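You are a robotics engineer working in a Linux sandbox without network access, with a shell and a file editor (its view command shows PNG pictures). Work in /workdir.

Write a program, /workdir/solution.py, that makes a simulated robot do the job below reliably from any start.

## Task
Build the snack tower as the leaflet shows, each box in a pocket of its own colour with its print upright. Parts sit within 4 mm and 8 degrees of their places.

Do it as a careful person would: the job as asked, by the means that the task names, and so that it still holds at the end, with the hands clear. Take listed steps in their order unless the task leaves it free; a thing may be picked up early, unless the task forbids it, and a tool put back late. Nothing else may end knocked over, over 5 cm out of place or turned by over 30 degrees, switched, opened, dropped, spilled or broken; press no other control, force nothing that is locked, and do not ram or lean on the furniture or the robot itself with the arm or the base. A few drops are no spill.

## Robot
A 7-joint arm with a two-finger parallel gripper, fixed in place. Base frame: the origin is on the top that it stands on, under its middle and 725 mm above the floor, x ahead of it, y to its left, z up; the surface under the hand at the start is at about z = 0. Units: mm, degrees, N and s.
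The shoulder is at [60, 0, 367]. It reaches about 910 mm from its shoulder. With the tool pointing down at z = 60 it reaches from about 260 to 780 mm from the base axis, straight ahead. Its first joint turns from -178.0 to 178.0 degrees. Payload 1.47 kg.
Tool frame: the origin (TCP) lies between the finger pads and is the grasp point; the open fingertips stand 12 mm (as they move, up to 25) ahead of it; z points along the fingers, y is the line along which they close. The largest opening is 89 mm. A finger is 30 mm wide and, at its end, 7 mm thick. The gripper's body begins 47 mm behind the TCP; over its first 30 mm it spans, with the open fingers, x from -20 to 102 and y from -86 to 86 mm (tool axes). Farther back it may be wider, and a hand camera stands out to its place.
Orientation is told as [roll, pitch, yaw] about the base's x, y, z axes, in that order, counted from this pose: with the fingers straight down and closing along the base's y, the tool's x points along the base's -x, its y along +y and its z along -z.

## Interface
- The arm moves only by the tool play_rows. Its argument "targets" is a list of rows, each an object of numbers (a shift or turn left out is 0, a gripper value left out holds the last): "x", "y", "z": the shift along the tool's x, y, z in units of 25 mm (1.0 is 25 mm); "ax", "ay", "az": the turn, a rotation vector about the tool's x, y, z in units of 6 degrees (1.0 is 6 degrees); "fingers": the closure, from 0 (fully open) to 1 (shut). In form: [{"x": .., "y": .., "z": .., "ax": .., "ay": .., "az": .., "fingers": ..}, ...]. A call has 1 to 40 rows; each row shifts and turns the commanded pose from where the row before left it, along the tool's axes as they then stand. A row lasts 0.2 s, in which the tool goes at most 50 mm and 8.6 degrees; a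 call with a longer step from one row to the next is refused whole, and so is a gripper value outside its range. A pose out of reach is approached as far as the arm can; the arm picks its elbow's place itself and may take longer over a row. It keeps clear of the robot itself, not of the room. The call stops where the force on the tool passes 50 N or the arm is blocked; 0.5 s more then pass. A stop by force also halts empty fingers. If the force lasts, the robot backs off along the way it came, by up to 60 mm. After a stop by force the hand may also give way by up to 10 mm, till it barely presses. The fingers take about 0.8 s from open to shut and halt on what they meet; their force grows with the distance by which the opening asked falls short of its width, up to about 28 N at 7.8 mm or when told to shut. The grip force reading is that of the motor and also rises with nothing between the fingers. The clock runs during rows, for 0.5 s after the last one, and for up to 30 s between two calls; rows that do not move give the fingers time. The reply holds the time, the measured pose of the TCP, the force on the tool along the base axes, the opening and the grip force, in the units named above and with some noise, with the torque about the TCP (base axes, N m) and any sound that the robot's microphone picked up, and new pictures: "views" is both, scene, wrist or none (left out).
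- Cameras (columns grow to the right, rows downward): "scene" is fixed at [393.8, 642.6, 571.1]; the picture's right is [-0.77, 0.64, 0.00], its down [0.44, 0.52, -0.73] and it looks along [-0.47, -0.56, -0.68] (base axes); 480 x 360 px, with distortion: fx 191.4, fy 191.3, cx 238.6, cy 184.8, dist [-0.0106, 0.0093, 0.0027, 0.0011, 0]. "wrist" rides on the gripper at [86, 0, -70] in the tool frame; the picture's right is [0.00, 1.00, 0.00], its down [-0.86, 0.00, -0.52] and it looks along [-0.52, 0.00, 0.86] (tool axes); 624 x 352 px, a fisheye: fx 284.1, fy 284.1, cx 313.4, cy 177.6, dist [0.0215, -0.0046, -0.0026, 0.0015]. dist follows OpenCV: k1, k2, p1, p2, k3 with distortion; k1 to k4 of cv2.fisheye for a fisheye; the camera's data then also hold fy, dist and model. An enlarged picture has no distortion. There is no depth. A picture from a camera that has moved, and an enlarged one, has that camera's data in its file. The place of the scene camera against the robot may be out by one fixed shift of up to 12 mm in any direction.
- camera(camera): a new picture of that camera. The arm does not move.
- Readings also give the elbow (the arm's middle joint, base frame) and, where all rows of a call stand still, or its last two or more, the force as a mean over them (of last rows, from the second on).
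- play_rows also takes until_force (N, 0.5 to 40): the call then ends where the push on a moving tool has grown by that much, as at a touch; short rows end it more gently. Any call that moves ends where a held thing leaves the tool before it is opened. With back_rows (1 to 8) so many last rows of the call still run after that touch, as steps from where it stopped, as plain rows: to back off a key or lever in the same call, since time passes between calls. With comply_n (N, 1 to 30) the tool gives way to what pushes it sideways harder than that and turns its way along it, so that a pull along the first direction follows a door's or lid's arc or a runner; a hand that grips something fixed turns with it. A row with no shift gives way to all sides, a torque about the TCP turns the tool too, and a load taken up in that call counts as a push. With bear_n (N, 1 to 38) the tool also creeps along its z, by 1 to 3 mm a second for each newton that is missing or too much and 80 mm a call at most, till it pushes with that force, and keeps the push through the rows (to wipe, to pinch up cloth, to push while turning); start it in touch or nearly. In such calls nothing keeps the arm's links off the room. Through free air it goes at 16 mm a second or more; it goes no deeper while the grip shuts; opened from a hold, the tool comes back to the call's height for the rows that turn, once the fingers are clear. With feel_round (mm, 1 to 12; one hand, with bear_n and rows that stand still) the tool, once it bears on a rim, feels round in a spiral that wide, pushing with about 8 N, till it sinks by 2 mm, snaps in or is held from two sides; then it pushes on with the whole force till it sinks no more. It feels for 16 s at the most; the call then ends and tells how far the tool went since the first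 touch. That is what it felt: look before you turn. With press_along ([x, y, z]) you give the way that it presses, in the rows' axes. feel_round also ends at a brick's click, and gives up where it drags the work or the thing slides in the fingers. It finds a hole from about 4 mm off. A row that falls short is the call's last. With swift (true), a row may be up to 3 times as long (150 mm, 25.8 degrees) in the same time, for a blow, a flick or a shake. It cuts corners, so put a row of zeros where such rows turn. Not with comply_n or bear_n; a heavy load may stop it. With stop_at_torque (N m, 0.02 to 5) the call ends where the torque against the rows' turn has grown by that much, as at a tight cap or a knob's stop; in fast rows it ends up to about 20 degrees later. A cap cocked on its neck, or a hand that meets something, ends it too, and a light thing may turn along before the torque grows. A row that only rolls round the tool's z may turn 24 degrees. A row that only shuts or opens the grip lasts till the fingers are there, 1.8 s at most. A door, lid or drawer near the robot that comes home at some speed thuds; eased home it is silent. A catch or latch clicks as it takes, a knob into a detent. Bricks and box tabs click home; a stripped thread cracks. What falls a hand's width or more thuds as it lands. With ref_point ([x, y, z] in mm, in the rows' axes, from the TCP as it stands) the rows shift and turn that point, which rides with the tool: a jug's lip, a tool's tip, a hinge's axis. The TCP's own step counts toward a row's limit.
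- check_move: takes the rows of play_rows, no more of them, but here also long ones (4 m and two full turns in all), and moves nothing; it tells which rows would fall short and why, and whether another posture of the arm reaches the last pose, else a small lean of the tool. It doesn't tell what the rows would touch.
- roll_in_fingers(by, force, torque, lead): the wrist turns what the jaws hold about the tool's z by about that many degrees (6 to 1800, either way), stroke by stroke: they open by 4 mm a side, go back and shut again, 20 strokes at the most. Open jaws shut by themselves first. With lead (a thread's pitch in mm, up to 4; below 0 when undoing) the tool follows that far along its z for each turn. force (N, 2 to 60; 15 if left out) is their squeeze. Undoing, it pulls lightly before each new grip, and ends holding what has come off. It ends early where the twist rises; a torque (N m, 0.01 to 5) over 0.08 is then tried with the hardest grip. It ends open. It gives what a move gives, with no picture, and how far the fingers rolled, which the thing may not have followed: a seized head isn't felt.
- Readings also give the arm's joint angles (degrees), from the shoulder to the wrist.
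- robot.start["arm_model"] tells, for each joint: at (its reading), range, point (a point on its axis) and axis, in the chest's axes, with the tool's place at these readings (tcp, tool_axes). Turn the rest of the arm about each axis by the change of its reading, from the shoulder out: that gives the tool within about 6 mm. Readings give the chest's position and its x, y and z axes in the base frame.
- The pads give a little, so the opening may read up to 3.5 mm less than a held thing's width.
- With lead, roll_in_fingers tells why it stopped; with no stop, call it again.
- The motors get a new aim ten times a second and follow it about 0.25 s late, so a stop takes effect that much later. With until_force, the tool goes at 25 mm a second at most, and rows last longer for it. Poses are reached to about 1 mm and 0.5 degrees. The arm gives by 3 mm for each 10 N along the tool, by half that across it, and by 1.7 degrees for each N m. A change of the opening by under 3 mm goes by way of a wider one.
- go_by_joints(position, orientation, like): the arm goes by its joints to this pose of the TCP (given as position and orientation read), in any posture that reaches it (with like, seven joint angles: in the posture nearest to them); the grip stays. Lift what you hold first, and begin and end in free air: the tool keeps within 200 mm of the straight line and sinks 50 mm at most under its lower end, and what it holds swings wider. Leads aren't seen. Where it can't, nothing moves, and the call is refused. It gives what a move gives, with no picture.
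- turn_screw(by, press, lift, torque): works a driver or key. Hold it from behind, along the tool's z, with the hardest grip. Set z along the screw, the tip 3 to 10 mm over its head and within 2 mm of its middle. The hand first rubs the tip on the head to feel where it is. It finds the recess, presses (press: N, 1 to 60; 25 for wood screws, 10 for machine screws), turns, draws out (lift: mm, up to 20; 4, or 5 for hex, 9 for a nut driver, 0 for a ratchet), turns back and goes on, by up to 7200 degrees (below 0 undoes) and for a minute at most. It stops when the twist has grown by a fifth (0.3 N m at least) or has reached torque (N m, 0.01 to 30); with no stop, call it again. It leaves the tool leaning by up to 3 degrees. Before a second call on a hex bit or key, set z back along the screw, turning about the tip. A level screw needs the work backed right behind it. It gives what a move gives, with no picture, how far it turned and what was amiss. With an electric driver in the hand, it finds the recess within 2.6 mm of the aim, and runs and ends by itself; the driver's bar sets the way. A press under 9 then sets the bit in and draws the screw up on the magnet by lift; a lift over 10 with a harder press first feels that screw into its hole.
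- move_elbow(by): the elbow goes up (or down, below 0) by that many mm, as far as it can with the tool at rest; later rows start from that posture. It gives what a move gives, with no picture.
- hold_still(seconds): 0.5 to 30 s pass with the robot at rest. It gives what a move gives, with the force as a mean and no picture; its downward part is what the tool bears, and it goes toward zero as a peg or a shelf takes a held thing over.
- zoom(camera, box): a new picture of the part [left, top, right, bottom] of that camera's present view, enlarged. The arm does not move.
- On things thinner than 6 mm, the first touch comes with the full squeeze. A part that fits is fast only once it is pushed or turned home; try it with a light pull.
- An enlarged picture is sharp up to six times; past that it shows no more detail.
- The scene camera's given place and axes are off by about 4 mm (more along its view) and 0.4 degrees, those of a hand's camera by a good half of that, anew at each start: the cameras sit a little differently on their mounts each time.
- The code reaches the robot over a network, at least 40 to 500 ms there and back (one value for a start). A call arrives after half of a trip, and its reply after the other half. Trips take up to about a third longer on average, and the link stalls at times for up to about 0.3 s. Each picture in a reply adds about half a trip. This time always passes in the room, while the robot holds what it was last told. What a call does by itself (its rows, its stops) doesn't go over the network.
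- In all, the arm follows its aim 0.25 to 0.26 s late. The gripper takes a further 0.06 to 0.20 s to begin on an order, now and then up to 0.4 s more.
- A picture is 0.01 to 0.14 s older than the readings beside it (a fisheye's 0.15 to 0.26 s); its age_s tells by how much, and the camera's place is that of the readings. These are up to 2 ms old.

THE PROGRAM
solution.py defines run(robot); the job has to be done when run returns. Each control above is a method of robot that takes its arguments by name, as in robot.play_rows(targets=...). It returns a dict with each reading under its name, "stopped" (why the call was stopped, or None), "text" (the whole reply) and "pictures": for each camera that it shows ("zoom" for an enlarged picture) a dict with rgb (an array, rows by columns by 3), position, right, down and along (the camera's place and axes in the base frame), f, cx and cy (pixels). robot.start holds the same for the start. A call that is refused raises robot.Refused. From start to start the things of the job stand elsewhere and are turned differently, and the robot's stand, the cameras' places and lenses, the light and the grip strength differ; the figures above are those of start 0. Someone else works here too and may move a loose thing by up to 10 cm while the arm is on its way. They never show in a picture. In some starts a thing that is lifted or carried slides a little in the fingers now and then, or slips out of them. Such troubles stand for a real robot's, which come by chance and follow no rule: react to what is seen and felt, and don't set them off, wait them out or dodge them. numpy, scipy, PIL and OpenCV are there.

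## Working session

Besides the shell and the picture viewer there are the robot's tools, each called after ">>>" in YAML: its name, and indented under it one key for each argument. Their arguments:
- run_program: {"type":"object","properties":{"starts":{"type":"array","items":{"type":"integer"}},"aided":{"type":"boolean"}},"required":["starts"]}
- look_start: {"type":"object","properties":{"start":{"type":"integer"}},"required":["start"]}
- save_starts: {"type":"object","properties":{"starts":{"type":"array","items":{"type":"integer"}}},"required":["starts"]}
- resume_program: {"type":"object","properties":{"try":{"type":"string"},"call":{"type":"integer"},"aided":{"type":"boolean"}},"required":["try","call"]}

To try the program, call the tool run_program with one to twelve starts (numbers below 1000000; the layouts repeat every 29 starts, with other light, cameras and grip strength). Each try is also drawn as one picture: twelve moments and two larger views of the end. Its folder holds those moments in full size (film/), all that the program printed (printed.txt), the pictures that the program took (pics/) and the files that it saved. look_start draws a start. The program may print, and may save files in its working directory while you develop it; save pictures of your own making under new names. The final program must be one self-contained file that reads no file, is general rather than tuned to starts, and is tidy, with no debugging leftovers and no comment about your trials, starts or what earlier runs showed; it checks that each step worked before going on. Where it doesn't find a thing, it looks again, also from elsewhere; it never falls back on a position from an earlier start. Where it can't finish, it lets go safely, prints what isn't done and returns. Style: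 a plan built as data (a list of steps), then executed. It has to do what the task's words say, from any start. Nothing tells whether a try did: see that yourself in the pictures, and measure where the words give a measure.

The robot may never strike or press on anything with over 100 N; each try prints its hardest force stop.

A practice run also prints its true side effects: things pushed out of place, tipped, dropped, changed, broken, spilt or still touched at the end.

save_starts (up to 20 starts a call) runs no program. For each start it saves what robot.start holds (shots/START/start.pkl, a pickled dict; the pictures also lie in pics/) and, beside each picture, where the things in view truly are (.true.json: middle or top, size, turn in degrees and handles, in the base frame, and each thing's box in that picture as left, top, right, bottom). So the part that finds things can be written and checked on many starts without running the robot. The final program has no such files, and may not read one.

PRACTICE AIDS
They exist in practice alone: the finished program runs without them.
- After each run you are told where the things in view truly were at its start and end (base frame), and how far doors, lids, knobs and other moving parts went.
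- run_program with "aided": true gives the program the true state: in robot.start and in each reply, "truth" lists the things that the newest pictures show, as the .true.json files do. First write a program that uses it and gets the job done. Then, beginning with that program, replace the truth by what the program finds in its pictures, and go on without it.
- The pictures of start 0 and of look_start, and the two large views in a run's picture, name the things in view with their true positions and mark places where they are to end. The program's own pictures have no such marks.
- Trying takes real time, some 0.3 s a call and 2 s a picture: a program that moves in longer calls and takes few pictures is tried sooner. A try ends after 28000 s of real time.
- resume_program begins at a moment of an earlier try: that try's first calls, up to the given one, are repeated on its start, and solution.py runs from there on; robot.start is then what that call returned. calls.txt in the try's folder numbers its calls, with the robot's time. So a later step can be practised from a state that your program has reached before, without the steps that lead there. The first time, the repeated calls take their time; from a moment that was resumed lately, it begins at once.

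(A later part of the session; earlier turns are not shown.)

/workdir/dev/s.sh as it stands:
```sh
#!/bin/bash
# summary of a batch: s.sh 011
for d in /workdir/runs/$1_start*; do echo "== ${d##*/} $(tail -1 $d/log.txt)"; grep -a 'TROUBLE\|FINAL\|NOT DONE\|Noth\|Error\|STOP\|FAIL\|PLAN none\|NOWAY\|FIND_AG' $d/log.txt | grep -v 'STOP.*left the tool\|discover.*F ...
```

>>> run_program:
  starts: [67,68,69,70,71,72,73,74,75,76,77,78]
  aided: true

```text
start 67: the program ran to its end; ended at 1177 s after 750 calls; force stops 0; side effects: none; picture: runs/019_start67/film.png
truly, at the start (base frame, mm): tower base middle [359.0, -272.0, 19.0], turned 84.0 degrees; centre post middle [483.0, -33.0, 21.0], turned 107.0 degrees; red wafer box middle [271.0, 73.0, 48.0], turned 76.0 degrees; blue wafer box middle [576.0, 87.0, 40.0], turned -3.0 degrees; red wafer box middle [494.0, 85.0, 9.0], turned 109.0 degrees; blue wafer box middle [130.0, -345.0, 40.0], turned 68.0 degrees; red wafer box middle [339.0, 73.0, 48.0], turned -64.0 degrees; blue wafer box middle [424.0, 218.0, 40.0], turned 136.0 degrees; red wafer box middle [233.0, -5.0, 48.0], turned 175.0 degrees; blue wafer box middle [298.0, -118.0, 40.0], turned 132.0 degrees; green mint box middle [576.0, -529.0, 28.0], turned -139.0 degrees; green mint box middle [188.0, -440.0, 9.0], turned -27.0 degrees; green mint box middle [206.0, -318.0, 28.0], turned -43.0 degrees; green mint box middle [166.0, -549.0, 36.0], turned 10.0 degrees; upper tier middle [330.0, -727.0, 37.0], turned -21.0 degrees; flower topper middle [447.0, -429.0, 35.0], turned 86.0 degrees
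truly, at the end (base frame, mm): tower base middle [358.0, -271.0, 19.0], turned 84.0 degrees; red wafer box middle [352.0, -339.0, 52.0], turned -6.0 degrees; blue wafer box middle [401.0, -323.0, 52.0], turned 39.0 degrees; red wafer box middle [426.0, -278.0, 52.0], turned 83.0 degrees; blue wafer box middle [316.0, -219.0, 52.0], turned -141.0 degrees; red wafer box middle [291.0, -264.0, 52.0], turned -96.0 degrees; blue wafer box middle [305.0, -314.0, 52.0], turned -51.0 degrees; red wafer box middle [366.0, -204.0, 52.0], turned 174.0 degrees; blue wafer box middle [412.0, -228.0, 52.0], turned 128.0 degrees; green mint box middle [409.0, -275.0, 132.0], turned -95.0 degrees; green mint box middle [308.0, -267.0, 132.0], turned -95.0 degrees; green mint box middle [363.0, -220.0, 132.0], turned -5.0 degrees; green mint box middle [354.0, -323.0, 132.0], turned 175.0 degrees; upper tier middle [359.0, -272.0, 125.0], turned 175.0 degrees; flower topper middle [359.0, -272.0, 167.0], turned -155.0 degrees; snack tower leaflet middle [593.0, -270.0, 133.0], turned -90.0 degrees

start 68: the program ran to its end; ended at 1034 s after 603 calls; force stops 0; side effects: none; picture: runs/019_start68/film.png
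truly, at the start (base frame, mm): tower base middle [396.0, 68.0, 19.0], turned 141.0 degrees; centre post middle [310.0, 371.0, 50.0], turned 113.0 degrees; red wafer box middle [364.0, 286.0, 40.0], turned -68.0 degrees; blue wafer box middle [37.0, 453.0, 9.0], turned 56.0 degrees; red wafer box middle [39.0, 351.0, 48.0], turned -138.0 degrees; blue wafer box middle [263.0, 154.0, 40.0], turned 66.0 degrees; red wafer box middle [279.0, 233.0, 48.0], turned -84.0 degrees; blue wafer box middle [165.0, 325.0, 48.0], turned 117.0 degrees; red wafer box middle [177.0, 502.0, 9.0], turned 140.0 degrees; blue wafer box middle [77.0, 292.0, 48.0], turned -15.0 degrees; green mint box middle [640.0, -43.0, 36.0], turned -101.0 degrees; green mint box middle [512.0, -104.0, 36.0], turned 11.0 degrees; green mint box middle [306.0, -157.0, 28.0], turned -121.0 degrees; green mint box middle [409.0, -197.0, 9.0], turned -53.0 degrees; upper tier middle [712.0, -233.0, 37.0], turned -123.0 degrees; flower topper middle [542.0, -356.0, 14.0], turned -47.0 degrees
truly, at the end (base frame, mm): tower base middle [396.0, 68.0, 19.0], turned 141.0 degrees; red wafer box middle [438.0, 120.0, 52.0], turned -39.0 degrees; blue wafer box middle [329.0, 61.0, 52.0], turned -84.0 degrees; red wafer box middle [448.0, 26.0, 52.0], turned 51.0 degrees; blue wafer box middle [402.0, 1.0, 52.0], turned 6.0 degrees; red wafer box middle [344.0, 110.0, 52.0], turned -129.0 degrees; blue wafer box middle [388.0, 136.0, 52.0], turned -174.0 degrees; blue wafer box middle [463.0, 74.0, 52.0], turned -85.0 degrees; green mint box middle [427.0, 108.0, 132.0], turned 141.0 degrees; green mint box middle [437.0, 36.0, 132.0], turned 50.0 degrees; green mint box middle [365.0, 28.0, 132.0],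 turned -39.0 degrees; green mint box middle [356.0, 100.0, 132.0], turned 51.0 degrees; upper tier middle [396.0, 68.0, 125.0], turned 51.0 degrees; flower topper middle [396.0, 69.0, 167.0], turned -9.0 degrees; snack tower leaflet middle [575.0, 264.0, 133.0], turned -45.0 degrees; tier board middle [602.0, -168.0, 16.0], turned -50.0 degrees

start 69: the program ran to its end; ended at 1205 s after 599 calls; force stops 0; side effects: none; picture: runs/019_start69/film.png
truly, at the start (base frame, mm): tower base middle [337.0, 371.0, 19.0], turned 4.0 degrees; centre post middle [-181.0, 208.0, 50.0], turned 150.0 degrees; red wafer box middle [90.0, 335.0, 48.0], turned 155.0 degrees; blue wafer box middle [72.0, 264.0, 48.0], turned 174.0 degrees; red wafer box middle [184.0, 244.0, 9.0], turned -171.0 degrees; blue wafer box middle [-92.0, 269.0, 48.0], turned 168.0 degrees; red wafer box middle [207.0, 315.0, 9.0], turned 61.0 degrees; blue wafer box middle [50.0, 569.0, 40.0], turned 94.0 degrees; red wafer box middle [-95.0, 499.0, 20.0], turned 96.0 degrees; blue wafer box middle [133.0, 470.0, 40.0], turned -24.0 degrees; green mint box middle [629.0, 485.0, 18.0], turned -102.0 degrees; green mint box middle [502.0, 420.0, 36.0], turned -8.0 degrees; green mint box middle [651.0, 130.0, 9.0], turned -173.0 degrees; green mint box middle [373.0, 142.0, 28.0], turned -143.0 degrees; upper tier middle [722.0, 338.0, 37.0], turned -1.0 degrees; flower topper middle [540.0, 308.0, 43.0], turned -30.0 degrees
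truly, at the end (base frame, mm): tower base middle [336.0, 371.0, 19.0], turned 3.0 degrees; red wafer box middle [404.0, 374.0, 52.0], turned 92.0 degrees; blue wafer box middle [286.0, 417.0, 52.0], turned 49.0 degrees; blue wafer box middle [382.0, 422.0, 52.0], turned 137.0 degrees; red wafer box middle [333.0, 439.0, 52.0], turned -177.0 degrees; blue wafer box middle [387.0, 326.0, 52.0], turned -132.0 degrees; green mint box middle [339.0, 320.0, 132.0], turned -176.0 degrees; green mint box middle [332.0, 422.0, 132.0], turned -176.0 degrees; green mint box middle [387.0, 375.0, 132.0], turned 94.0 degrees; green mint box middle [285.0, 367.0, 132.0], turned -86.0 degrees; upper tier middle [336.0, 371.0, 125.0], turned -176.0 degrees; flower topper middle [335.0, 370.0, 167.0], turned 94.0 degrees; snack tower leaflet middle [414.0, 596.0, 133.0], turned -1.0 degrees; tier board middle [635.0, 298.0, 16.0], turned 0.0 degrees

start 70: the program ran to its end; ended at 1195 s after 674 calls; force stops 0; side effects: none; picture: runs/019_start70/film.png
truly, at the start (base frame, mm): tower base middle [259.0, 182.0, 19.0], turned -90.0 degrees; centre post middle [393.0, 325.0, 50.0], turned -20.0 degrees; red wafer box middle [221.0, 623.0, 48.0], turned 8.0 degrees; blue wafer box middle [261.0, 325.0, 40.0], turned -131.0 degrees; red wafer box middle [490.0, 630.0, 9.0], turned -65.0 degrees; blue wafer box middle [352.0, 454.0, 48.0], turned -60.0 degrees; red wafer box middle [457.0, 399.0, 40.0], turned -112.0 degrees; blue wafer box middle [254.0, 539.0, 48.0], turned 77.0 degrees; red wafer box middle [485.0, 432.0, 9.0], turned -130.0 degrees; blue wafer box middle [155.0, 676.0, 40.0], turned -165.0 degrees; green mint box middle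 [423.0, 35.0, 28.0], turned 54.0 degrees; green mint box middle [271.0, -103.0, 36.0], turned 100.0 degrees; green mint box middle [145.0, -194.0, 9.0], turned 121.0 degrees; green mint box middle [143.0, -297.0, 9.0], turned -58.0 degrees; upper tier middle [440.0, -206.0, 37.0], turned 59.0 degrees; flower topper middle [325.0, 30.0, 35.0], turned -60.0 degrees
truly, at the end (base frame, mm): tower base middle [259.0, 181.0, 19.0], turned -90.0 degrees; centre post middle [258.0, 181.0, 62.0], turned 0.0 degrees; red wafer box middle [326.0, 180.0, 52.0], turned -90.0 degrees; blue wafer box middle [306.0, 230.0, 52.0], turned -44.0 degrees; red wafer box middle [258.0, 114.0, 52.0], turned 0.0 degrees; blue wafer box middle [210.0, 229.0, 52.0], turned 45.0 degrees; red wafer box middle [259.0, 249.0, 52.0], turned 0.0 degrees; blue wafer box middle [211.0, 134.0, 52.0], turned 136.0 degrees; blue wafer box middle [307.0, 134.0, 52.0], turned 45.0 degrees; green mint box middle [310.0, 181.0, 132.0], turned -90.0 degrees; green mint box middle [207.0, 181.0, 132.0], turned 90.0 degrees; green mint box middle [258.0, 130.0, 132.0], turned 0.0 degrees; green mint box middle [259.0, 233.0, 132.0], turned 0.0 degrees; upper tier middle [258.0, 181.0, 125.0], turned 90.0 degrees; flower topper middle [258.0, 181.0, 167.0], turned -60.0 degrees; tier board middle [309.0, -161.0, 16.0], turned -88.0 degrees

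start 71: the program ran to its end; ended at 1028 s after 640 calls; force stops 0; side effects: none; picture: runs/019_start71/film.png
truly, at the start (base frame, mm): tower base middle [321.0, -316.0, 19.0], turned 179.0 degrees; centre post middle [471.0, -147.0, 33.0], turned 81.0 degrees; red wafer box middle [328.0, 191.0, 9.0], turned -175.0 degrees; blue wafer box middle [359.0, -180.0, 40.0], turned -166.0 degrees; red wafer box middle [248.0, -105.0, 48.0], turned -104.0 degrees; blue wafer box middle [238.0, -38.0, 48.0], turned 11.0 degrees; red wafer box middle [264.0, 211.0, 40.0], turned 65.0 degrees; blue wafer box middle [535.0, 117.0, 40.0], turned -22.0 degrees; red wafer box middle [348.0, -128.0, 48.0], turned 79.0 degrees; blue wafer box middle [313.0, 30.0, 48.0], turned 150.0 degrees; green mint box middle [122.0, -300.0, 28.0], turned 149.0 degrees; green mint box middle [214.0, -460.0, 28.0], turned -173.0 degrees; green mint box middle [436.0, -562.0, 36.0], turned 108.0 degrees; green mint box middle [78.0, -721.0, 28.0], turned 49.0 degrees; upper tier middle [374.0, -726.0, 37.0], turned -13.0 degrees; flower topper middle [69.0, -411.0, 35.0], turned 170.0 degrees
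truly, at the end (base frame, mm): tower base middle [319.0, -314.0, 19.0], turned 177.0 degrees; red wafer box middle [316.0, -381.0, 52.0], turned 178.0 degrees; blue wafer box middle [269.0, -359.0, 52.0], turned 131.0 degrees; red wafer box middle [251.0, -310.0, 52.0], turned -93.0 degrees; blue wafer box middle [369.0, -268.0, 52.0], turned -49.0 degrees; red wafer box middle [322.0, -245.0, 52.0], turned -3.0 degrees; blue wafer box middle [365.0, -364.0, 52.0], turned -136.0 degrees; red wafer box middle [387.0, -317.0, 52.0], turned 87.0 degrees; blue wafer box middle [273.0, -263.0, 52.0], turned 42.0 degrees; green mint box middle [322.0, -264.0, 132.0], turned 178.0 degrees; green mint box middle [318.0, -365.0, 132.0], turned -2.0 degrees; green mint box middle [269.0, -313.0, 132.0], turned 87.0 degrees; green mint box middle [371.0, -316.0, 132.0], turned -92.0 degrees; upper tier middle [320.0, -314.0, 125.0], turned 178.0 degrees; flower topper middle [320.0, -313.0, 167.0], turned -153.0 degrees; snack tower leaflet middle [593.0, -320.0, 133.0], turned -90.0 degrees

start 72: the program ran to its end; ended at 931 s after 533 calls; force stops 0; side effects: none; picture: runs/019_start72/film.png
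truly, at the start (base frame, mm): tower base middle [515.0, -150.0, 19.0], turned -45.0 degrees; centre post middle [195.0, 255.0, 50.0], turned -35.0 degrees; red wafer box middle [176.0, 117.0, 48.0], turned 134.0 degrees; blue wafer box middle [470.0, 168.0, 40.0], turned 81.0 degrees; red wafer box middle [363.0, -192.0, 40.0], turned 97.0 degrees; blue wafer box middle [265.0, 19.0, 48.0], turned 125.0 degrees; red wafer box middle [508.0, 82.0, 40.0], turned 158.0 degrees; blue wafer box middle [458.0, -19.0, 40.0], turned -107.0 degrees; red wafer box middle [563.0, 11.0, 40.0], turned 166.0 degrees; blue wafer box middle [271.0, 110.0, 48.0], turned 180.0 degrees; green mint box middle [534.0, -325.0, 28.0], turned -32.0 degrees; green mint box middle [854.0, -164.0, 28.0], turned 46.0 degrees; green mint box middle [661.0, -209.0, 28.0], turned -98.0 degrees; green mint box middle [573.0, -459.0, 9.0], turned -23.0 degrees; upper tier middle [783.0, -402.0, 37.0], turned 65.0 degrees; flower topper middle [567.0, -554.0, 35.0], turned 61.0 degrees
truly, at the end (base frame, mm): tower base middle [515.0, -150.0, 19.0], turned -45.0 degrees; red wafer box middle [564.0, -102.0, 52.0], turned 135.0 degrees; blue wafer box middle [515.0, -82.0, 52.0], turned -180.0 degrees; red wafer box middle [467.0, -102.0, 52.0], turned -135.0 degrees; blue wafer box middle [584.0, -150.0, 52.0], turned 90.0 degrees; blue wafer box middle [448.0, -149.0, 52.0], turned 89.0 degrees; red wafer box middle [563.0, -197.0, 52.0], turned 44.0 degrees; blue wafer box middle [515.0, -218.0, 52.0], turned -180.0 degrees; green mint box middle [550.0, -113.0, 132.0], turned 138.0 degrees; green mint box middle [478.0, -115.0, 132.0], turned -133.0 degrees; green mint box middle [553.0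, -185.0, 132.0], turned 48.0 degrees; green mint box middle [481.0, -188.0, 132.0], turned 137.0 degrees; upper tier middle [515.0, -150.0, 125.0], turned -43.0 degrees; flower topper middle [515.0, -149.0, 167.0], turned -102.0 degrees; snack tower leaflet middle [728.0, 48.0, 133.0], turned -45.0 degrees; tier board middle [730.0, -380.0, 16.0], turned -45.0 degrees

start 73: the program ran to its end; ended at 1060 s after 585 calls; force stops 0; side effects: none; picture: runs/019_start73/film.png
truly, at the start (base frame, mm): tower base middle [417.0, 348.0, 19.0], turned 95.0 degrees; centre post middle [-104.0, 357.0, 50.0], turned 49.0 degrees; red wafer box middle [264.0, 281.0, 40.0], turned -1.0 degrees; blue wafer box middle [138.0, 537.0, 40.0], turned 140.0 degrees; red wafer box middle [28.0, 555.0, 40.0], turned -126.0 degrees; blue wafer box middle [273.0, 424.0, 40.0], turned 81.0 degrees; red wafer box middle [527.0, 135.0, 40.0], turned 113.0 degrees; blue wafer box middle [156.0, 478.0, 40.0], turned 85.0 degrees; red wafer box middle [-116.0, 265.0, 40.0], turned -178.0 degrees; blue wafer box middle [287.0, 315.0, 16.0], turned 64.0 degrees; green mint box middle [500.0, 64.0, 28.0], turned -154.0 degrees; green mint box middle [497.0, 208.0, 28.0], turned 172.0 degrees; green mint box middle [737.0, 129.0, 28.0], turned 33.0 degrees; green mint box middle [650.0, 494.0, 9.0], turned -13.0 degrees; upper tier middle [804.0, 411.0, 37.0], turned 25.0 degrees; flower topper middle [655.0, 299.0, 43.0], turned 51.0 degrees
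truly, at the end (base frame, mm): tower base middle [417.0, 349.0, 19.0], turned 94.0 degrees; red wafer box middle [412.0, 416.0, 52.0], turned -175.0 degrees; blue wafer box middle [460.0, 401.0, 52.0], turned 140.0 degrees; red wafer box middle [484.0, 355.0, 52.0], turned -86.0 degrees; blue wafer box middle [365.0, 392.0, 52.0], turned 49.0 degrees; blue wafer box middle [468.0, 304.0, 52.0], turned 50.0 degrees; green mint box middle [366.0, 344.0, 132.0], turned -86.0 degrees; green mint box middle [421.0, 298.0, 132.0], turned -175.0 degrees; green mint box middle [413.0, 399.0, 132.0], turned -175.0 degrees; green mint box middle [468.0, 353.0, 132.0], turned -86.0 degrees; upper tier middle [417.0, 348.0, 125.0], turned -85.0 degrees; flower topper middle [418.0, 348.0, 167.0], turned 5.0 degrees; snack tower leaflet middle [420.0, 593.0, 133.0], turned 0.0 degrees; tier board middle [761.0, 318.0, 16.0], turned 7.0 degrees

start 74: the program ran to its end; ended at 983 s after 580 calls; force stops 0; side effects: none; picture: runs/019_start74/film.png
truly, at the start (base frame, mm): tower base middle [456.0, -11.0, 19.0], turned -46.0 degrees; centre post middle [386.0, 243.0, 50.0], turned 34.0 degrees; red wafer box middle [29.0, 291.0, 9.0], turned -149.0 degrees; blue wafer box middle [236.0, 488.0, 40.0], turned 80.0 degrees; red wafer box middle [383.0, 299.0, 9.0], turned -64.0 degrees; blue wafer box middle [368.0, 121.0, 40.0], turned -117.0 degrees; red wafer box middle [290.0, 98.0, 48.0], turned -134.0 degrees; blue wafer box middle [289.0, 17.0, 40.0], turned -40.0 degrees; red wafer box middle [369.0, 395.0, 40.0], turned 121.0 degrees; blue wafer box middle [466.0, 171.0, 40.0], turned -24.0 degrees; green mint box middle [495.0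, -314.0, 28.0], turned 144.0 degrees; green mint box middle [311.0, -96.0, 28.0], turned -21.0 degrees; green mint box middle [790.0, -412.0, 28.0], turned -143.0 degrees; green mint box middle [644.0, -442.0, 28.0], turned -131.0 degrees; upper tier middle [754.0, -158.0, 37.0], turned -24.0 degrees; flower topper middle [264.0, -183.0, 35.0], turned 75.0 degrees
truly, at the end (base frame, mm): tower base middle [456.0, -11.0, 19.0], turned -46.0 degrees; blue wafer box middle [524.0, -13.0, 52.0], turned 89.0 degrees; red wafer box middle [505.0, 37.0, 52.0], turned 134.0 degrees; blue wafer box middle [457.0, 58.0, 52.0], turned -2.0 degrees; red wafer box middle [409.0, 38.0, 52.0], turned -137.0 degrees; blue wafer box middle [454.0, -79.0, 52.0], turned -2.0 degrees; red wafer box middle [503.0, -59.0, 52.0], turned 44.0 degrees; blue wafer box middle [389.0, -9.0, 52.0], turned 89.0 degrees; green mint box middle [423.0, 27.0, 132.0], turned 42.0 degrees; green mint box middle [417.0, -44.0, 132.0], turned -47.0 degrees; green mint box middle [489.0, -49.0, 132.0], turned 42.0 degrees; green mint box middle [494.0, 23.0, 132.0], turned 132.0 degrees; upper tier middle [456.0, -11.0, 125.0], turned 132.0 degrees; flower topper middle [456.0, -11.0, 167.0], turned 101.0 degrees; snack tower leaflet middle [645.0, 193.0, 133.0], turned -45.0 degrees; tier board middle [654.0, -193.0, 16.0], turned -45.0 degrees

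start 75: the program ran to its end; ended at 1195 s after 601 calls; force stops 0; side effects: none; picture: runs/019_start75/film.png
truly, at the start (base frame, mm): tower base middle [213.0, -284.0, 19.0], turned -2.0 degrees; centre post middle [281.0, 229.0, 50.0], turned -67.0 degrees; red wafer box middle [562.0, 9.0, 40.0], turned 95.0 degrees; blue wafer box middle [474.0, -14.0, 40.0], turned -116.0 degrees; red wafer box middle [426.0, 43.0, 48.0], turned 30.0 degrees; blue wafer box middle [306.0, -165.0, 20.0], turned 90.0 degrees; red wafer box middle [493.0, 59.0, 40.0], turned -65.0 degrees; blue wafer box middle [469.0, 190.0, 40.0], turned 6.0 degrees; red wafer box middle [461.0, -247.0, 40.0], turned -81.0 degrees; blue wafer box middle [172.0, -144.0, 40.0], turned 46.0 degrees; green mint box middle [246.0, -496.0, 36.0], turned 120.0 degrees; green mint box middle [195.0, -768.0, 28.0], turned 15.0 degrees; green mint box middle [86.0, -578.0, 28.0], turned -30.0 degrees; green mint box middle [294.0, -494.0, 36.0], turned 88.0 degrees; upper tier middle [367.0, -648.0, 37.0], turned 39.0 degrees; flower topper middle [363.0, -452.0, 43.0], turned -42.0 degrees
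truly, at the end (base frame, mm): tower base middle [213.0, -283.0, 19.0], turned -2.0 degrees; centre post middle [213.0, -283.0, 62.0], turned 178.0 degrees; red wafer box middle [282.0, -285.0, 52.0], turned -92.0 degrees; blue wafer box middle [262.0, -236.0, 52.0], turned 133.0 degrees; blue wafer box middle [167.0, -233.0, 52.0], turned 43.0 degrees; red wafer box middle [214.0, -214.0, 52.0], turned 178.0 degrees; blue wafer box middle [260.0, -333.0, 52.0], turned 44.0 degrees; red wafer box middle [211.0, -351.0, 52.0], turned -3.0 degrees; blue wafer box middle [164.0, -329.0, 52.0], turned -47.0 degrees; green mint box middle [163.0, -282.0, 132.0], turned -92.0 degrees; green mint box middle [265.0, -284.0, 132.0], turned -92.0 degrees; green mint box middle [212.0, -334.0, 132.0], turned 177.0 degrees; green mint box middle [215.0, -231.0, 132.0], turned 178.0 degrees; upper tier middle [213.0, -283.0, 125.0], turned -92.0 degrees; flower topper middle [213.0, -282.0, 167.0], turned 28.0 degrees; tier board middle [298.0, -585.0, 16.0], turned -90.0 degrees

start 76: the program ran to its end; ended at 1000 s after 625 calls; force stops 0; side effects: none; picture: runs/019_start76/film.png
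truly, at the start (base frame, mm): tower base middle [308.0, 80.0, 19.0], turned -90.0 degrees; centre post middle [514.0, 596.0, 50.0], turned -31.0 degrees; red wafer box middle [265.0, 239.0, 40.0], turned -13.0 degrees; blue wafer box middle [452.0, 284.0, 40.0], turned -32.0 degrees; red wafer box middle [388.0, 220.0, 40.0], turned 15.0 degrees; blue wafer box middle [171.0, 195.0, 40.0], turned 80.0 degrees; red wafer box middle [325.0, 278.0, 48.0], turned -40.0 degrees; blue wafer box middle [525.0, 386.0, 40.0], turned -46.0 degrees; red wafer box middle [374.0, 400.0, 48.0], turned -80.0 degrees; blue wafer box middle [445.0, 150.0, 40.0], turned -165.0 degrees; green mint box middle [455.0, -15.0, 28.0], turned -116.0 degrees; green mint box middle [184.0, -58.0, 28.0], turned 106.0 degrees; green mint box middle [302.0, -275.0, 36.0], turned 119.0 degrees; green mint box middle [346.0, -173.0, 36.0], turned 94.0 degrees; upper tier middle [248.0, -413.0, 35.0], turned -76.0 degrees; flower topper middle [232.0, -253.0, 43.0], turned -132.0 degrees
truly, at the end (base frame, mm): tower base middle [307.0, 80.0, 19.0], turned -91.0 degrees; red wafer box middle [374.0, 80.0, 52.0], turned 89.0 degrees; blue wafer box middle [260.0, 128.0, 52.0], turned -135.0 degrees; red wafer box middle [308.0, 148.0, 52.0], turned -1.0 degrees; blue wafer box middle [258.0, 33.0, 52.0], turned -46.0 degrees; red wafer box middle [239.0, 81.0, 52.0], turned -88.0 degrees; blue wafer box middle [354.0, 31.0, 52.0], turned -135.0 degrees; red wafer box middle [307.0, 11.0, 52.0], turned 179.0 degrees; blue wafer box middle [356.0, 128.0, 52.0], turned -47.0 degrees; green mint box middle [359.0, 80.0, 132.0], turned -90.0 degrees; green mint box middle [308.0, 131.0, 132.0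], turned 180.0 degrees; green mint box middle [308.0, 28.0, 132.0], turned 179.0 degrees; green mint box middle [258.0, 79.0, 132.0], turned 90.0 degrees; upper tier middle [308.0, 79.0, 125.0], turned -90.0 degrees; flower topper middle [308.0, 80.0, 167.0], turned -60.0 degrees; tier board middle [233.0, -253.0, 16.0], turned -85.0 degrees

start 77: the program ran to its end; ended at 1430 s after 811 calls; force stops 0; side effects: none; picture: runs/019_start77/film.png
truly, at the start (base frame, mm): tower base middle [360.0, 279.0, 19.0], turned 92.0 degrees; centre post middle [-161.0, 487.0, 50.0], turned -65.0 degrees; red wafer box middle [68.0, 485.0, 9.0], turned 36.0 degrees; blue wafer box middle [32.0, 423.0, 48.0], turned -143.0 degrees; red wafer box middle [-12.0, 504.0, 40.0], turned 105.0 degrees; blue wafer box middle [273.0, 145.0, 40.0], turned -177.0 degrees; red wafer box middle [387.0, 116.0, 40.0], turned -32.0 degrees; blue wafer box middle [-106.0, 483.0, 9.0], turned 18.0 degrees; red wafer box middle [-184.0, 265.0, 40.0], turned -109.0 degrees; blue wafer box middle [180.0, 406.0, 40.0], turned -125.0 degrees; green mint box middle [423.0, 443.0, 28.0], turned 68.0 degrees; green mint box middle [565.0, 92.0, 28.0], turned -115.0 degrees; green mint box middle [860.0, 257.0, 28.0], turned -113.0 degrees; green mint box middle [642.0, 73.0, 28.0], turned 4.0 degrees; upper tier middle [703.0, 389.0, 37.0], turned -20.0 degrees; flower topper middle [570.0, 206.0, 43.0], turned -169.0 degrees
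truly, at the end (base frame, mm): tower base middle [359.0, 279.0, 19.0], turned 92.0 degrees; centre post middle [359.0, 279.0, 62.0], turned 3.0 degrees; blue wafer box middle [310.0, 326.0, 52.0], turned -134.0 degrees; red wafer box middle [427.0, 281.0, 52.0], turned 91.0 degrees; red wafer box middle [358.0, 348.0, 52.0], turned -178.0 degrees; blue wafer box middle [406.0, 329.0, 52.0], turned 137.0 degrees; red wafer box middle [361.0, 211.0, 52.0], turned -177.0 degrees; blue wafer box middle [409.0, 233.0, 52.0], turned -134.0 degrees; green mint box middle [411.0, 282.0, 132.0], turned 94.0 degrees; green mint box middle [364.0, 228.0, 132.0], turned 4.0 degrees; green mint box middle [309.0, 274.0, 132.0], turned -87.0 degrees; green mint box middle [355.0, 330.0, 132.0], turned 5.0 degrees; upper tier middle [360.0, 279.0, 125.0], turned -176.0 degrees; flower topper middle [360.0, 278.0, 167.0], turned 124.0 degrees; tier board middle [635.0, 298.0, 16.0], turned 0.0 degrees; snack tower leaflet middle [304.0, 595.0, 133.0], turned 1.0 degrees

start 78: the program ran to its end; ended at 907 s after 544 calls; force stops 0; side effects: none; picture: runs/019_start78/film.png
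truly, at the start (base frame, mm): tower base middle [434.0, 72.0, 19.0], turned -137.0 degrees; centre post middle [379.0, 264.0, 50.0], turned -168.0 degrees; red wafer box middle [17.0, 318.0, 48.0], turned 119.0 degrees; blue wafer box middle [255.0, 195.0, 48.0], turned -22.0 degrees; red wafer box middle [139.0, 307.0, 48.0], turned -21.0 degrees; blue wafer box middle [314.0, 406.0, 40.0], turned 92.0 degrees; red wafer box middle [299.0, 506.0, 40.0], turned -44.0 degrees; blue wafer box middle [185.0, 132.0, 48.0], turned 47.0 degrees; red wafer box middle [77.0, 498.0, 40.0], turned 58.0 degrees; blue wafer box middle [-8.0, 452.0, 40.0], turned 179.0 degrees; green mint box middle [461.0, -273.0, 9.0], turned -35.0 degrees; green mint box middle [390.0, -171.0, 28.0], turned 111.0 degrees; green mint box middle [657.0, -366.0, 28.0], turned 107.0 degrees; green mint box middle [502.0, -385.0, 28.0], turned 167.0 degrees; upper tier middle [617.0, -125.0, 37.0], turned 27.0 degrees; flower topper middle [324.0, -44.0, 35.0], turned 164.0 degrees
truly, at the end (base frame, mm): tower base middle [433.0, 70.0, 19.0], turned -137.0 degrees; red wafer box middle [387.0, 119.0, 52.0], turned 43.0 degrees; blue wafer box middle [366.0, 72.0, 52.0], turned 88.0 degrees; red wafer box middle [480.0, 21.0, 52.0], turned -137.0 degrees; blue wafer box middle [501.0, 68.0, 52.0], turned 87.0 degrees; red wafer box middle [484.0, 116.0, 52.0], turned 132.0 degrees; blue wafer box middle [431.0, 3.0, 52.0], turned -2.0 degrees; red wafer box middle [383.0, 24.0, 52.0], turned -48.0 degrees; blue wafer box middle [436.0, 138.0, 52.0], turned 177.0 degrees; green mint box middle [395.0, 36.0, 132.0], turned 133.0 degrees; green mint box middle [472.0, 104.0, 132.0], turned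 132.0 degrees; green mint box middle [467.0, 32.0, 132.0], turned 42.0 degrees; green mint box middle [399.0, 109.0, 132.0], turned -138.0 degrees; upper tier middle [434.0, 70.0, 125.0], turned -48.0 degrees; flower topper middle [434.0, 69.0, 167.0], turned -167.0 degrees; snack tower leaflet middle [575.0, 264.0, 133.0], turned -45.0 degrees
```

```bash
cd /workdir && dev/s.sh 019 200 12; grep -a 'PLAN flower' runs/019_start*/log.txt | sed 's/runs.019_//; s/.log.txt//; s/\.0//g' | cut -c1-120
```

```text
== 019_start67 [1176s v118] END real 2803 cpu 357
[1176s v118] FINAL cen0.0/0/0 red1.2/0/0 red0.8/0/0 red1.1/0/0 red0.2/0/0 blu1.4/0/0 blu0.1/0/0 blu1.0/0/0 blu1.0/0/0 upp1.4/0/0 gre0.4/0/0 gre1.6/0/0 gre1.8/0/0 gre1.4/0/0 flo1.4/0/0
== 019_start68 [1033s v108] END real 2501 cpu 322
[1033s v108] FINAL cen0.0/0/0 red1.4/0/0 red1.0/0/0 red1.4/0/0 red1.4/0/0 blu0.8/0/0 blu1.4/0/0 blu1.4/0/0 blu0.9/0/0 upp0.0/0/0 gre0.3/0/0 gre1.2/0/0 gre1.3/0/0 gre1.2/0/0 flo1.0/0/4
== 019_start69 [1204s v113] END real 2711 cpu 386
[1204s v113] FINAL cen0.0/0/0 red0.6/0/0 red0.6/0/0 red0.4/0/0 red0.4/0/0 blu0.5/0/0 blu0.8/0/0 blu0.5/0/0 blu0.7/0/0 upp0.0/0/0 gre1.3/0/0 gre1.3/0/0 gre1.3/0/0 gre0.3/0/0 flo1.4/0/4
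== 019_start70 [1194s v127] END real 2758 cpu 393
[754s v83] T held thing left the tool
[1194s v127] FINAL cen1.0/0/0 red1.6/0/0 red1.6/0/0 red0.2/0/0 red0.2/0/0 blu1.2/0/0 blu1.4/0/0 blu0.8/0/0 blu1.2/0/0 upp1.0/0/0 gre1.0/0/0 gre0.1/0/0 gre0.9/0/0 gre0.9/0/0 flo1.0/0/0
== 019_start71 [1027s v117] END real 2531 cpu 361
[775s v86] T held thing left the tool
[1027s v117] FINAL cen0.0/0/0 red0.4/0/0 red1.2/0/0 red0.6/0/0 red1.1/0/0 blu0.9/0/0 blu0.8/0/0 blu0.8/0/0 blu0.5/0/0 upp1.0/0/0 gre2.0/0/0 gre1.7/0/0 gre1.2/0/0 gre1.1/0/0 flo1.4/0/0
== 019_start72 [930s v106] END real 2323 cpu 330
[930s v106] FINAL cen0.0/0/0 red1.2/0/0 red0.8/0/0 red0.3/0/0 red1.7/0/0 blu0.8/0/0 blu0.2/0/0 blu1.6/0/0 blu0.2/0/0 upp0.0/0/0 gre2.2/0/0 gre1.4/0/0 gre1.4/0/0 gre2.8/0/0 flo1.0/0/0
== 019_start73 [1059s v118] END real 2599 cpu 389
[1059s v118] FINAL cen1.0/0/0 red1.1/0/0 red0.2/0/0 red1.3/0/0 red1.6/0/0 blu1.8/0/0 blu0.9/0/0 blu0.5/0/0 blu1.8/0/0 upp1.0/0/0 gre1.1/0/0 gre1.4/0/0 gre0.4/0/0 gre0.4/0/0 flo1.4/0/0
== 019_start74 [983s v113] END real 2390 cpu 333
[983s v113] FINAL cen0.0/0/0 red1.1/0/0 red0.6/0/0 red0.4/0/0 red1.0/0/0 blu0.8/0/0 blu0.8/0/0 blu1.4/0/0 blu0.8/0/0 upp0.0/0/0 gre2.8/0/0 gre1.9/0/0 gre2.8/0/0 gre3.4/0/0 flo0.0/0/0
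== 019_start75 [1194s v108] END real 2570 cpu 328
[1194s v108] FINAL cen0.0/0/0 red0.9/0/0 red1.6/0/0 red1.0/0/0 red0.4/0/0 blu1.0/0/0 blu0.5/0/0 blu1.0/0/0 blu0.5/0/0 upp0.0/0/0 gre1.2/0/0 gre1.0/0/0 gre1.3/0/0 gre0.8/0/0 flo1.0/0/0
== 019_start76 [999s v104] END real 2418 cpu 293
[999s v104] FINAL cen1.0/0/0 red1.4/0/0 red1.7/0/0 red0.3/0/0 red0.3/0/0 blu0.4/0/0 blu0.6/0/0 blu1.1/0/0 blu0.4/0/0 upp1.4/0/0 gre2.1/0/0 gre1.3/0/0 gre0.1/0/0 gre2.8/0/0 flo1.0/0/0
== 019_start77 [1429s v126] END real 3099 cpu 386
[1072s v87] T green mint box doesn't go in
[1429s v126] FINAL cen0.0/0/0 red1.6/0/0 red0.6/0/0 red0.4/0/0 red0.4/0/0 blu1.0/0/0 blu1.2/0/0 blu0.5/0/0 blu0.5/0/0 upp1.0/0/0 gre2.2/0/0 gre3.4/0/0 gre3.2/0/0 gre1.5/0/0 flo1.4/0/2
== 019_start78 [907s v104] END real 2286 cpu 302
[907s v104] FINAL cen0.0/0/0 red0.5/0/0 red1.0/0/0 red1.2/0/0 red1.0/0/0 blu1.2/0/0 blu0.4/0/0 blu0.6/0/0 blu1.2/0/0 upp1.0/0/0 gre1.1/0/0 gre1.1/0/0 gre1.8/0/0 gre1.8/0/0 flo1.4/0/3
start67:[1014s v101] PLAN flower[447, -429, 35]t0 cost 17.4 w58 lean 30/40 to [5, -494, 3] t70 2.1s
start67:[1066s v106] PLAN flower[7, -463, 15]t70 cost 20.7 w6 lean 11/11 to [5, -494, 3] t70 17.3s
start67:[1117s v111] PLAN flower[8, -460, 15]t70 cost 3.3 w58 lean 40/30 to [356, -272, 132] t0 1s
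start68:[914s v96] PLAN flower[540, -357, 15]t70 cost 20.7 w6 lean 11/11 to [412, -393, 3] t70 16.8s
start68:[972s v101] PLAN flower[409, -361, 15]t70 cost 3.7 w58 lean 40/30 to [394, 68, 131] t0 1s
start69:[1022s v96] PLAN flower[540, 307, 43]t0 cost 17.4 w58 lean 45/25 to [578, 28, 3] t70 2.1s
start69:[1077s v101] PLAN flower[545, 26, 15]t70 cost 20.7 w6 lean 11/11 to [578, 28, 3] t70 16.2s
start69:[1135s v106] PLAN flower[545, 27, 15]t70 cost 3.3 w58 lean 40/30 to [336, 371, 132] t0 1.2s
start70:[1023s v110] PLAN flower[325, 30, 35]t0 cost 17 w58 lean 45/25 to [588, -162, 3] t70 2s
start70:[1077s v115] PLAN flower[556, -153, 15]t70 cost 20.7 w6 lean 11/11 to [588, -162, 3] t70 18.2s
start70:[1141s v120] PLAN flower[556, -152, 15]t70 cost 3.2 w58 lean 40/30 to [259, 181, 131] t0 1.1s
start71:[880s v100] PLAN flower[69, -411, 35]t0 cost 17.2 w58 lean 45/25 to [71, -473, 3] t70 2.3s
start71:[923s v105] PLAN flower[70, -440, 15]t70 cost 20.7 w6 lean 11/11 to [71, -473, 3] t70 18.6s
start71:[973s v110] PLAN flower[71, -439, 15]t70 cost 3.4 w58 lean 40/30 to [320, -315, 132] t0 1.1s
start72:[768s v89] PLAN flower[567, -554, 35]t0 cost 17.2 w58 lean 30/40 to [426, -397, 3] t70 3.7s
start72:[821s v94] PLAN flower[403, -374, 15]t70 cost 20.7 w6 lean 11/11 to [426, -397, 3] t70 22.6s
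start72:[876s v99] PLAN flower[404, -374, 15]t70 cost 3.3 w58 lean 40/30 to [515, -149, 132] t0 1.4s
start73:[894s v101] PLAN flower[655, 299, 43]t0 cost 17.3 w58 lean 30/40 to [557, 149, 3] t70 2.3s
start73:[946s v106] PLAN flower[526, 138, 15]t70 cost 20.7 w6 lean 11/11 to [557, 149, 3] t70 20s
start73:[1000s v111] PLAN flower[525, 139, 15]t70 cost 3.3 w58 lean 40/30 to [417, 349, 132] t0 1.5s
start74:[834s v96] PLAN flower[264, -183, 35]t0 cost 17.1 w58 lean 45/25 to [395, -333, 3] t70 2.7s
start74:[879s v101] PLAN flower[371, -310, 15]t70 cost 20.8 w6 lean 11/11 to [420, -357, 3] t70 19.1s
start74:[930s v106] PLAN flower[394, -334, 15]t70 cost 3.3 w58 lean 40/30 to [455, -11, 132] t0 1.1s
start75:[998s v91] PLAN flower[363, -452, 43]t0 cost 17.3 w58 lean 45/25 to [34, -521, 3] t70 3.2s
start75:[1064s v96] PLAN flower[35, -488, 15]t70 cost 20.7 w6 lean 11/11 to [34, -521, 3] t70 18.2s
start75:[1125s v101] PLAN flower[35, -487, 15]t70 cost 3.2 w58 lean 40/30 to [212, -282, 132] t0 1.3s
start76:[841s v87] PLAN flower[233, -253, 43]t0 cost 17 w58 lean 45/25 to [524, -264, 3] t70 1.8s
start76:[889s v92] PLAN flower[496, -248, 15]t70 cost 20.7 w6 lean 11/11 to [524, -264, 3] t70 16.5s
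start76:[942s v97] PLAN flower[494, -249, 15]t70 cost 3.2 w58 lean 40/30 to [309, 80, 132] t0 1.1s
start77:[1255s v109] PLAN flower[569, 206, 43]t0 cost 17.3 w58 lean 45/25 to [577, 38, 3] t70 2.9s
start77:[1311s v114] PLAN flower[545, 36, 15]t70 cost 20.7 w6 lean 11/11 to [577, 38, 3] t70 18.3s
start77:[1367s v119] PLAN flower[543, 35, 15]t70 cost 3.3 w58 lean 40/30 to [358, 279, 132] t0 1.2s
start78:[752s v87] PLAN flower[324, -45, 35]t0 cost 17.1 w58 lean 45/25 to [408, -359, 3] t70 3.4s
start78:[804s v92] PLAN flower[386, -337, 15]t70 cost 20.7 w6 lean 11/11 to [408, -359, 3] t70 18.2s
start78:[855s v97] PLAN flower[384, -337, 15]t70 cost 3.3 w58 lean 40/30 to [433, 69, 132] t0 1.1s
```

```bash
cd /workdir; cat build.sh; ls src dev; wc -l src/*; diff -r src /tmp/src_019 && echo same
```

```text
#!/bin/bash
cd /workdir; cat src/p*.py "$@" > solution.py; python3 -m py_compile solution.py
dev:
all.py
collect.py
collect2.py
colstat.py
det.py
dims.py
ed.py
exp1.py
fa.py
griptest.py
handdraw.py
handpics.py
holds.py
hs.py
hs3.py
inject.py
ins.py
kin0.py
l.sh
lib.py
log.py
mont.py
motion0.py
names.py
pd.py
post.py
post2.py
ps.py
pv.py
regress.py
s.sh
smoke.py
st.py
stemtest.py
sv.py
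t1.py
tab.py
tk.py
v.py
why.py

src:
p1_geometry.py
p2_things.py
p3_arm.py
p4_vision.py
p5_find.py
p6_world.py
p7_eyes.py
p8_plan.py
p9_build.py
   285 src/p1_geometry.py
   120 src/p2_things.py
   337 src/p3_arm.py
   203 src/p4_vision.py
   253 src/p5_find.py
   230 src/p6_world.py
    75 src/p7_eyes.py
   245 src/p8_plan.py
   514 src/p9_build.py
  2262 total
same
```

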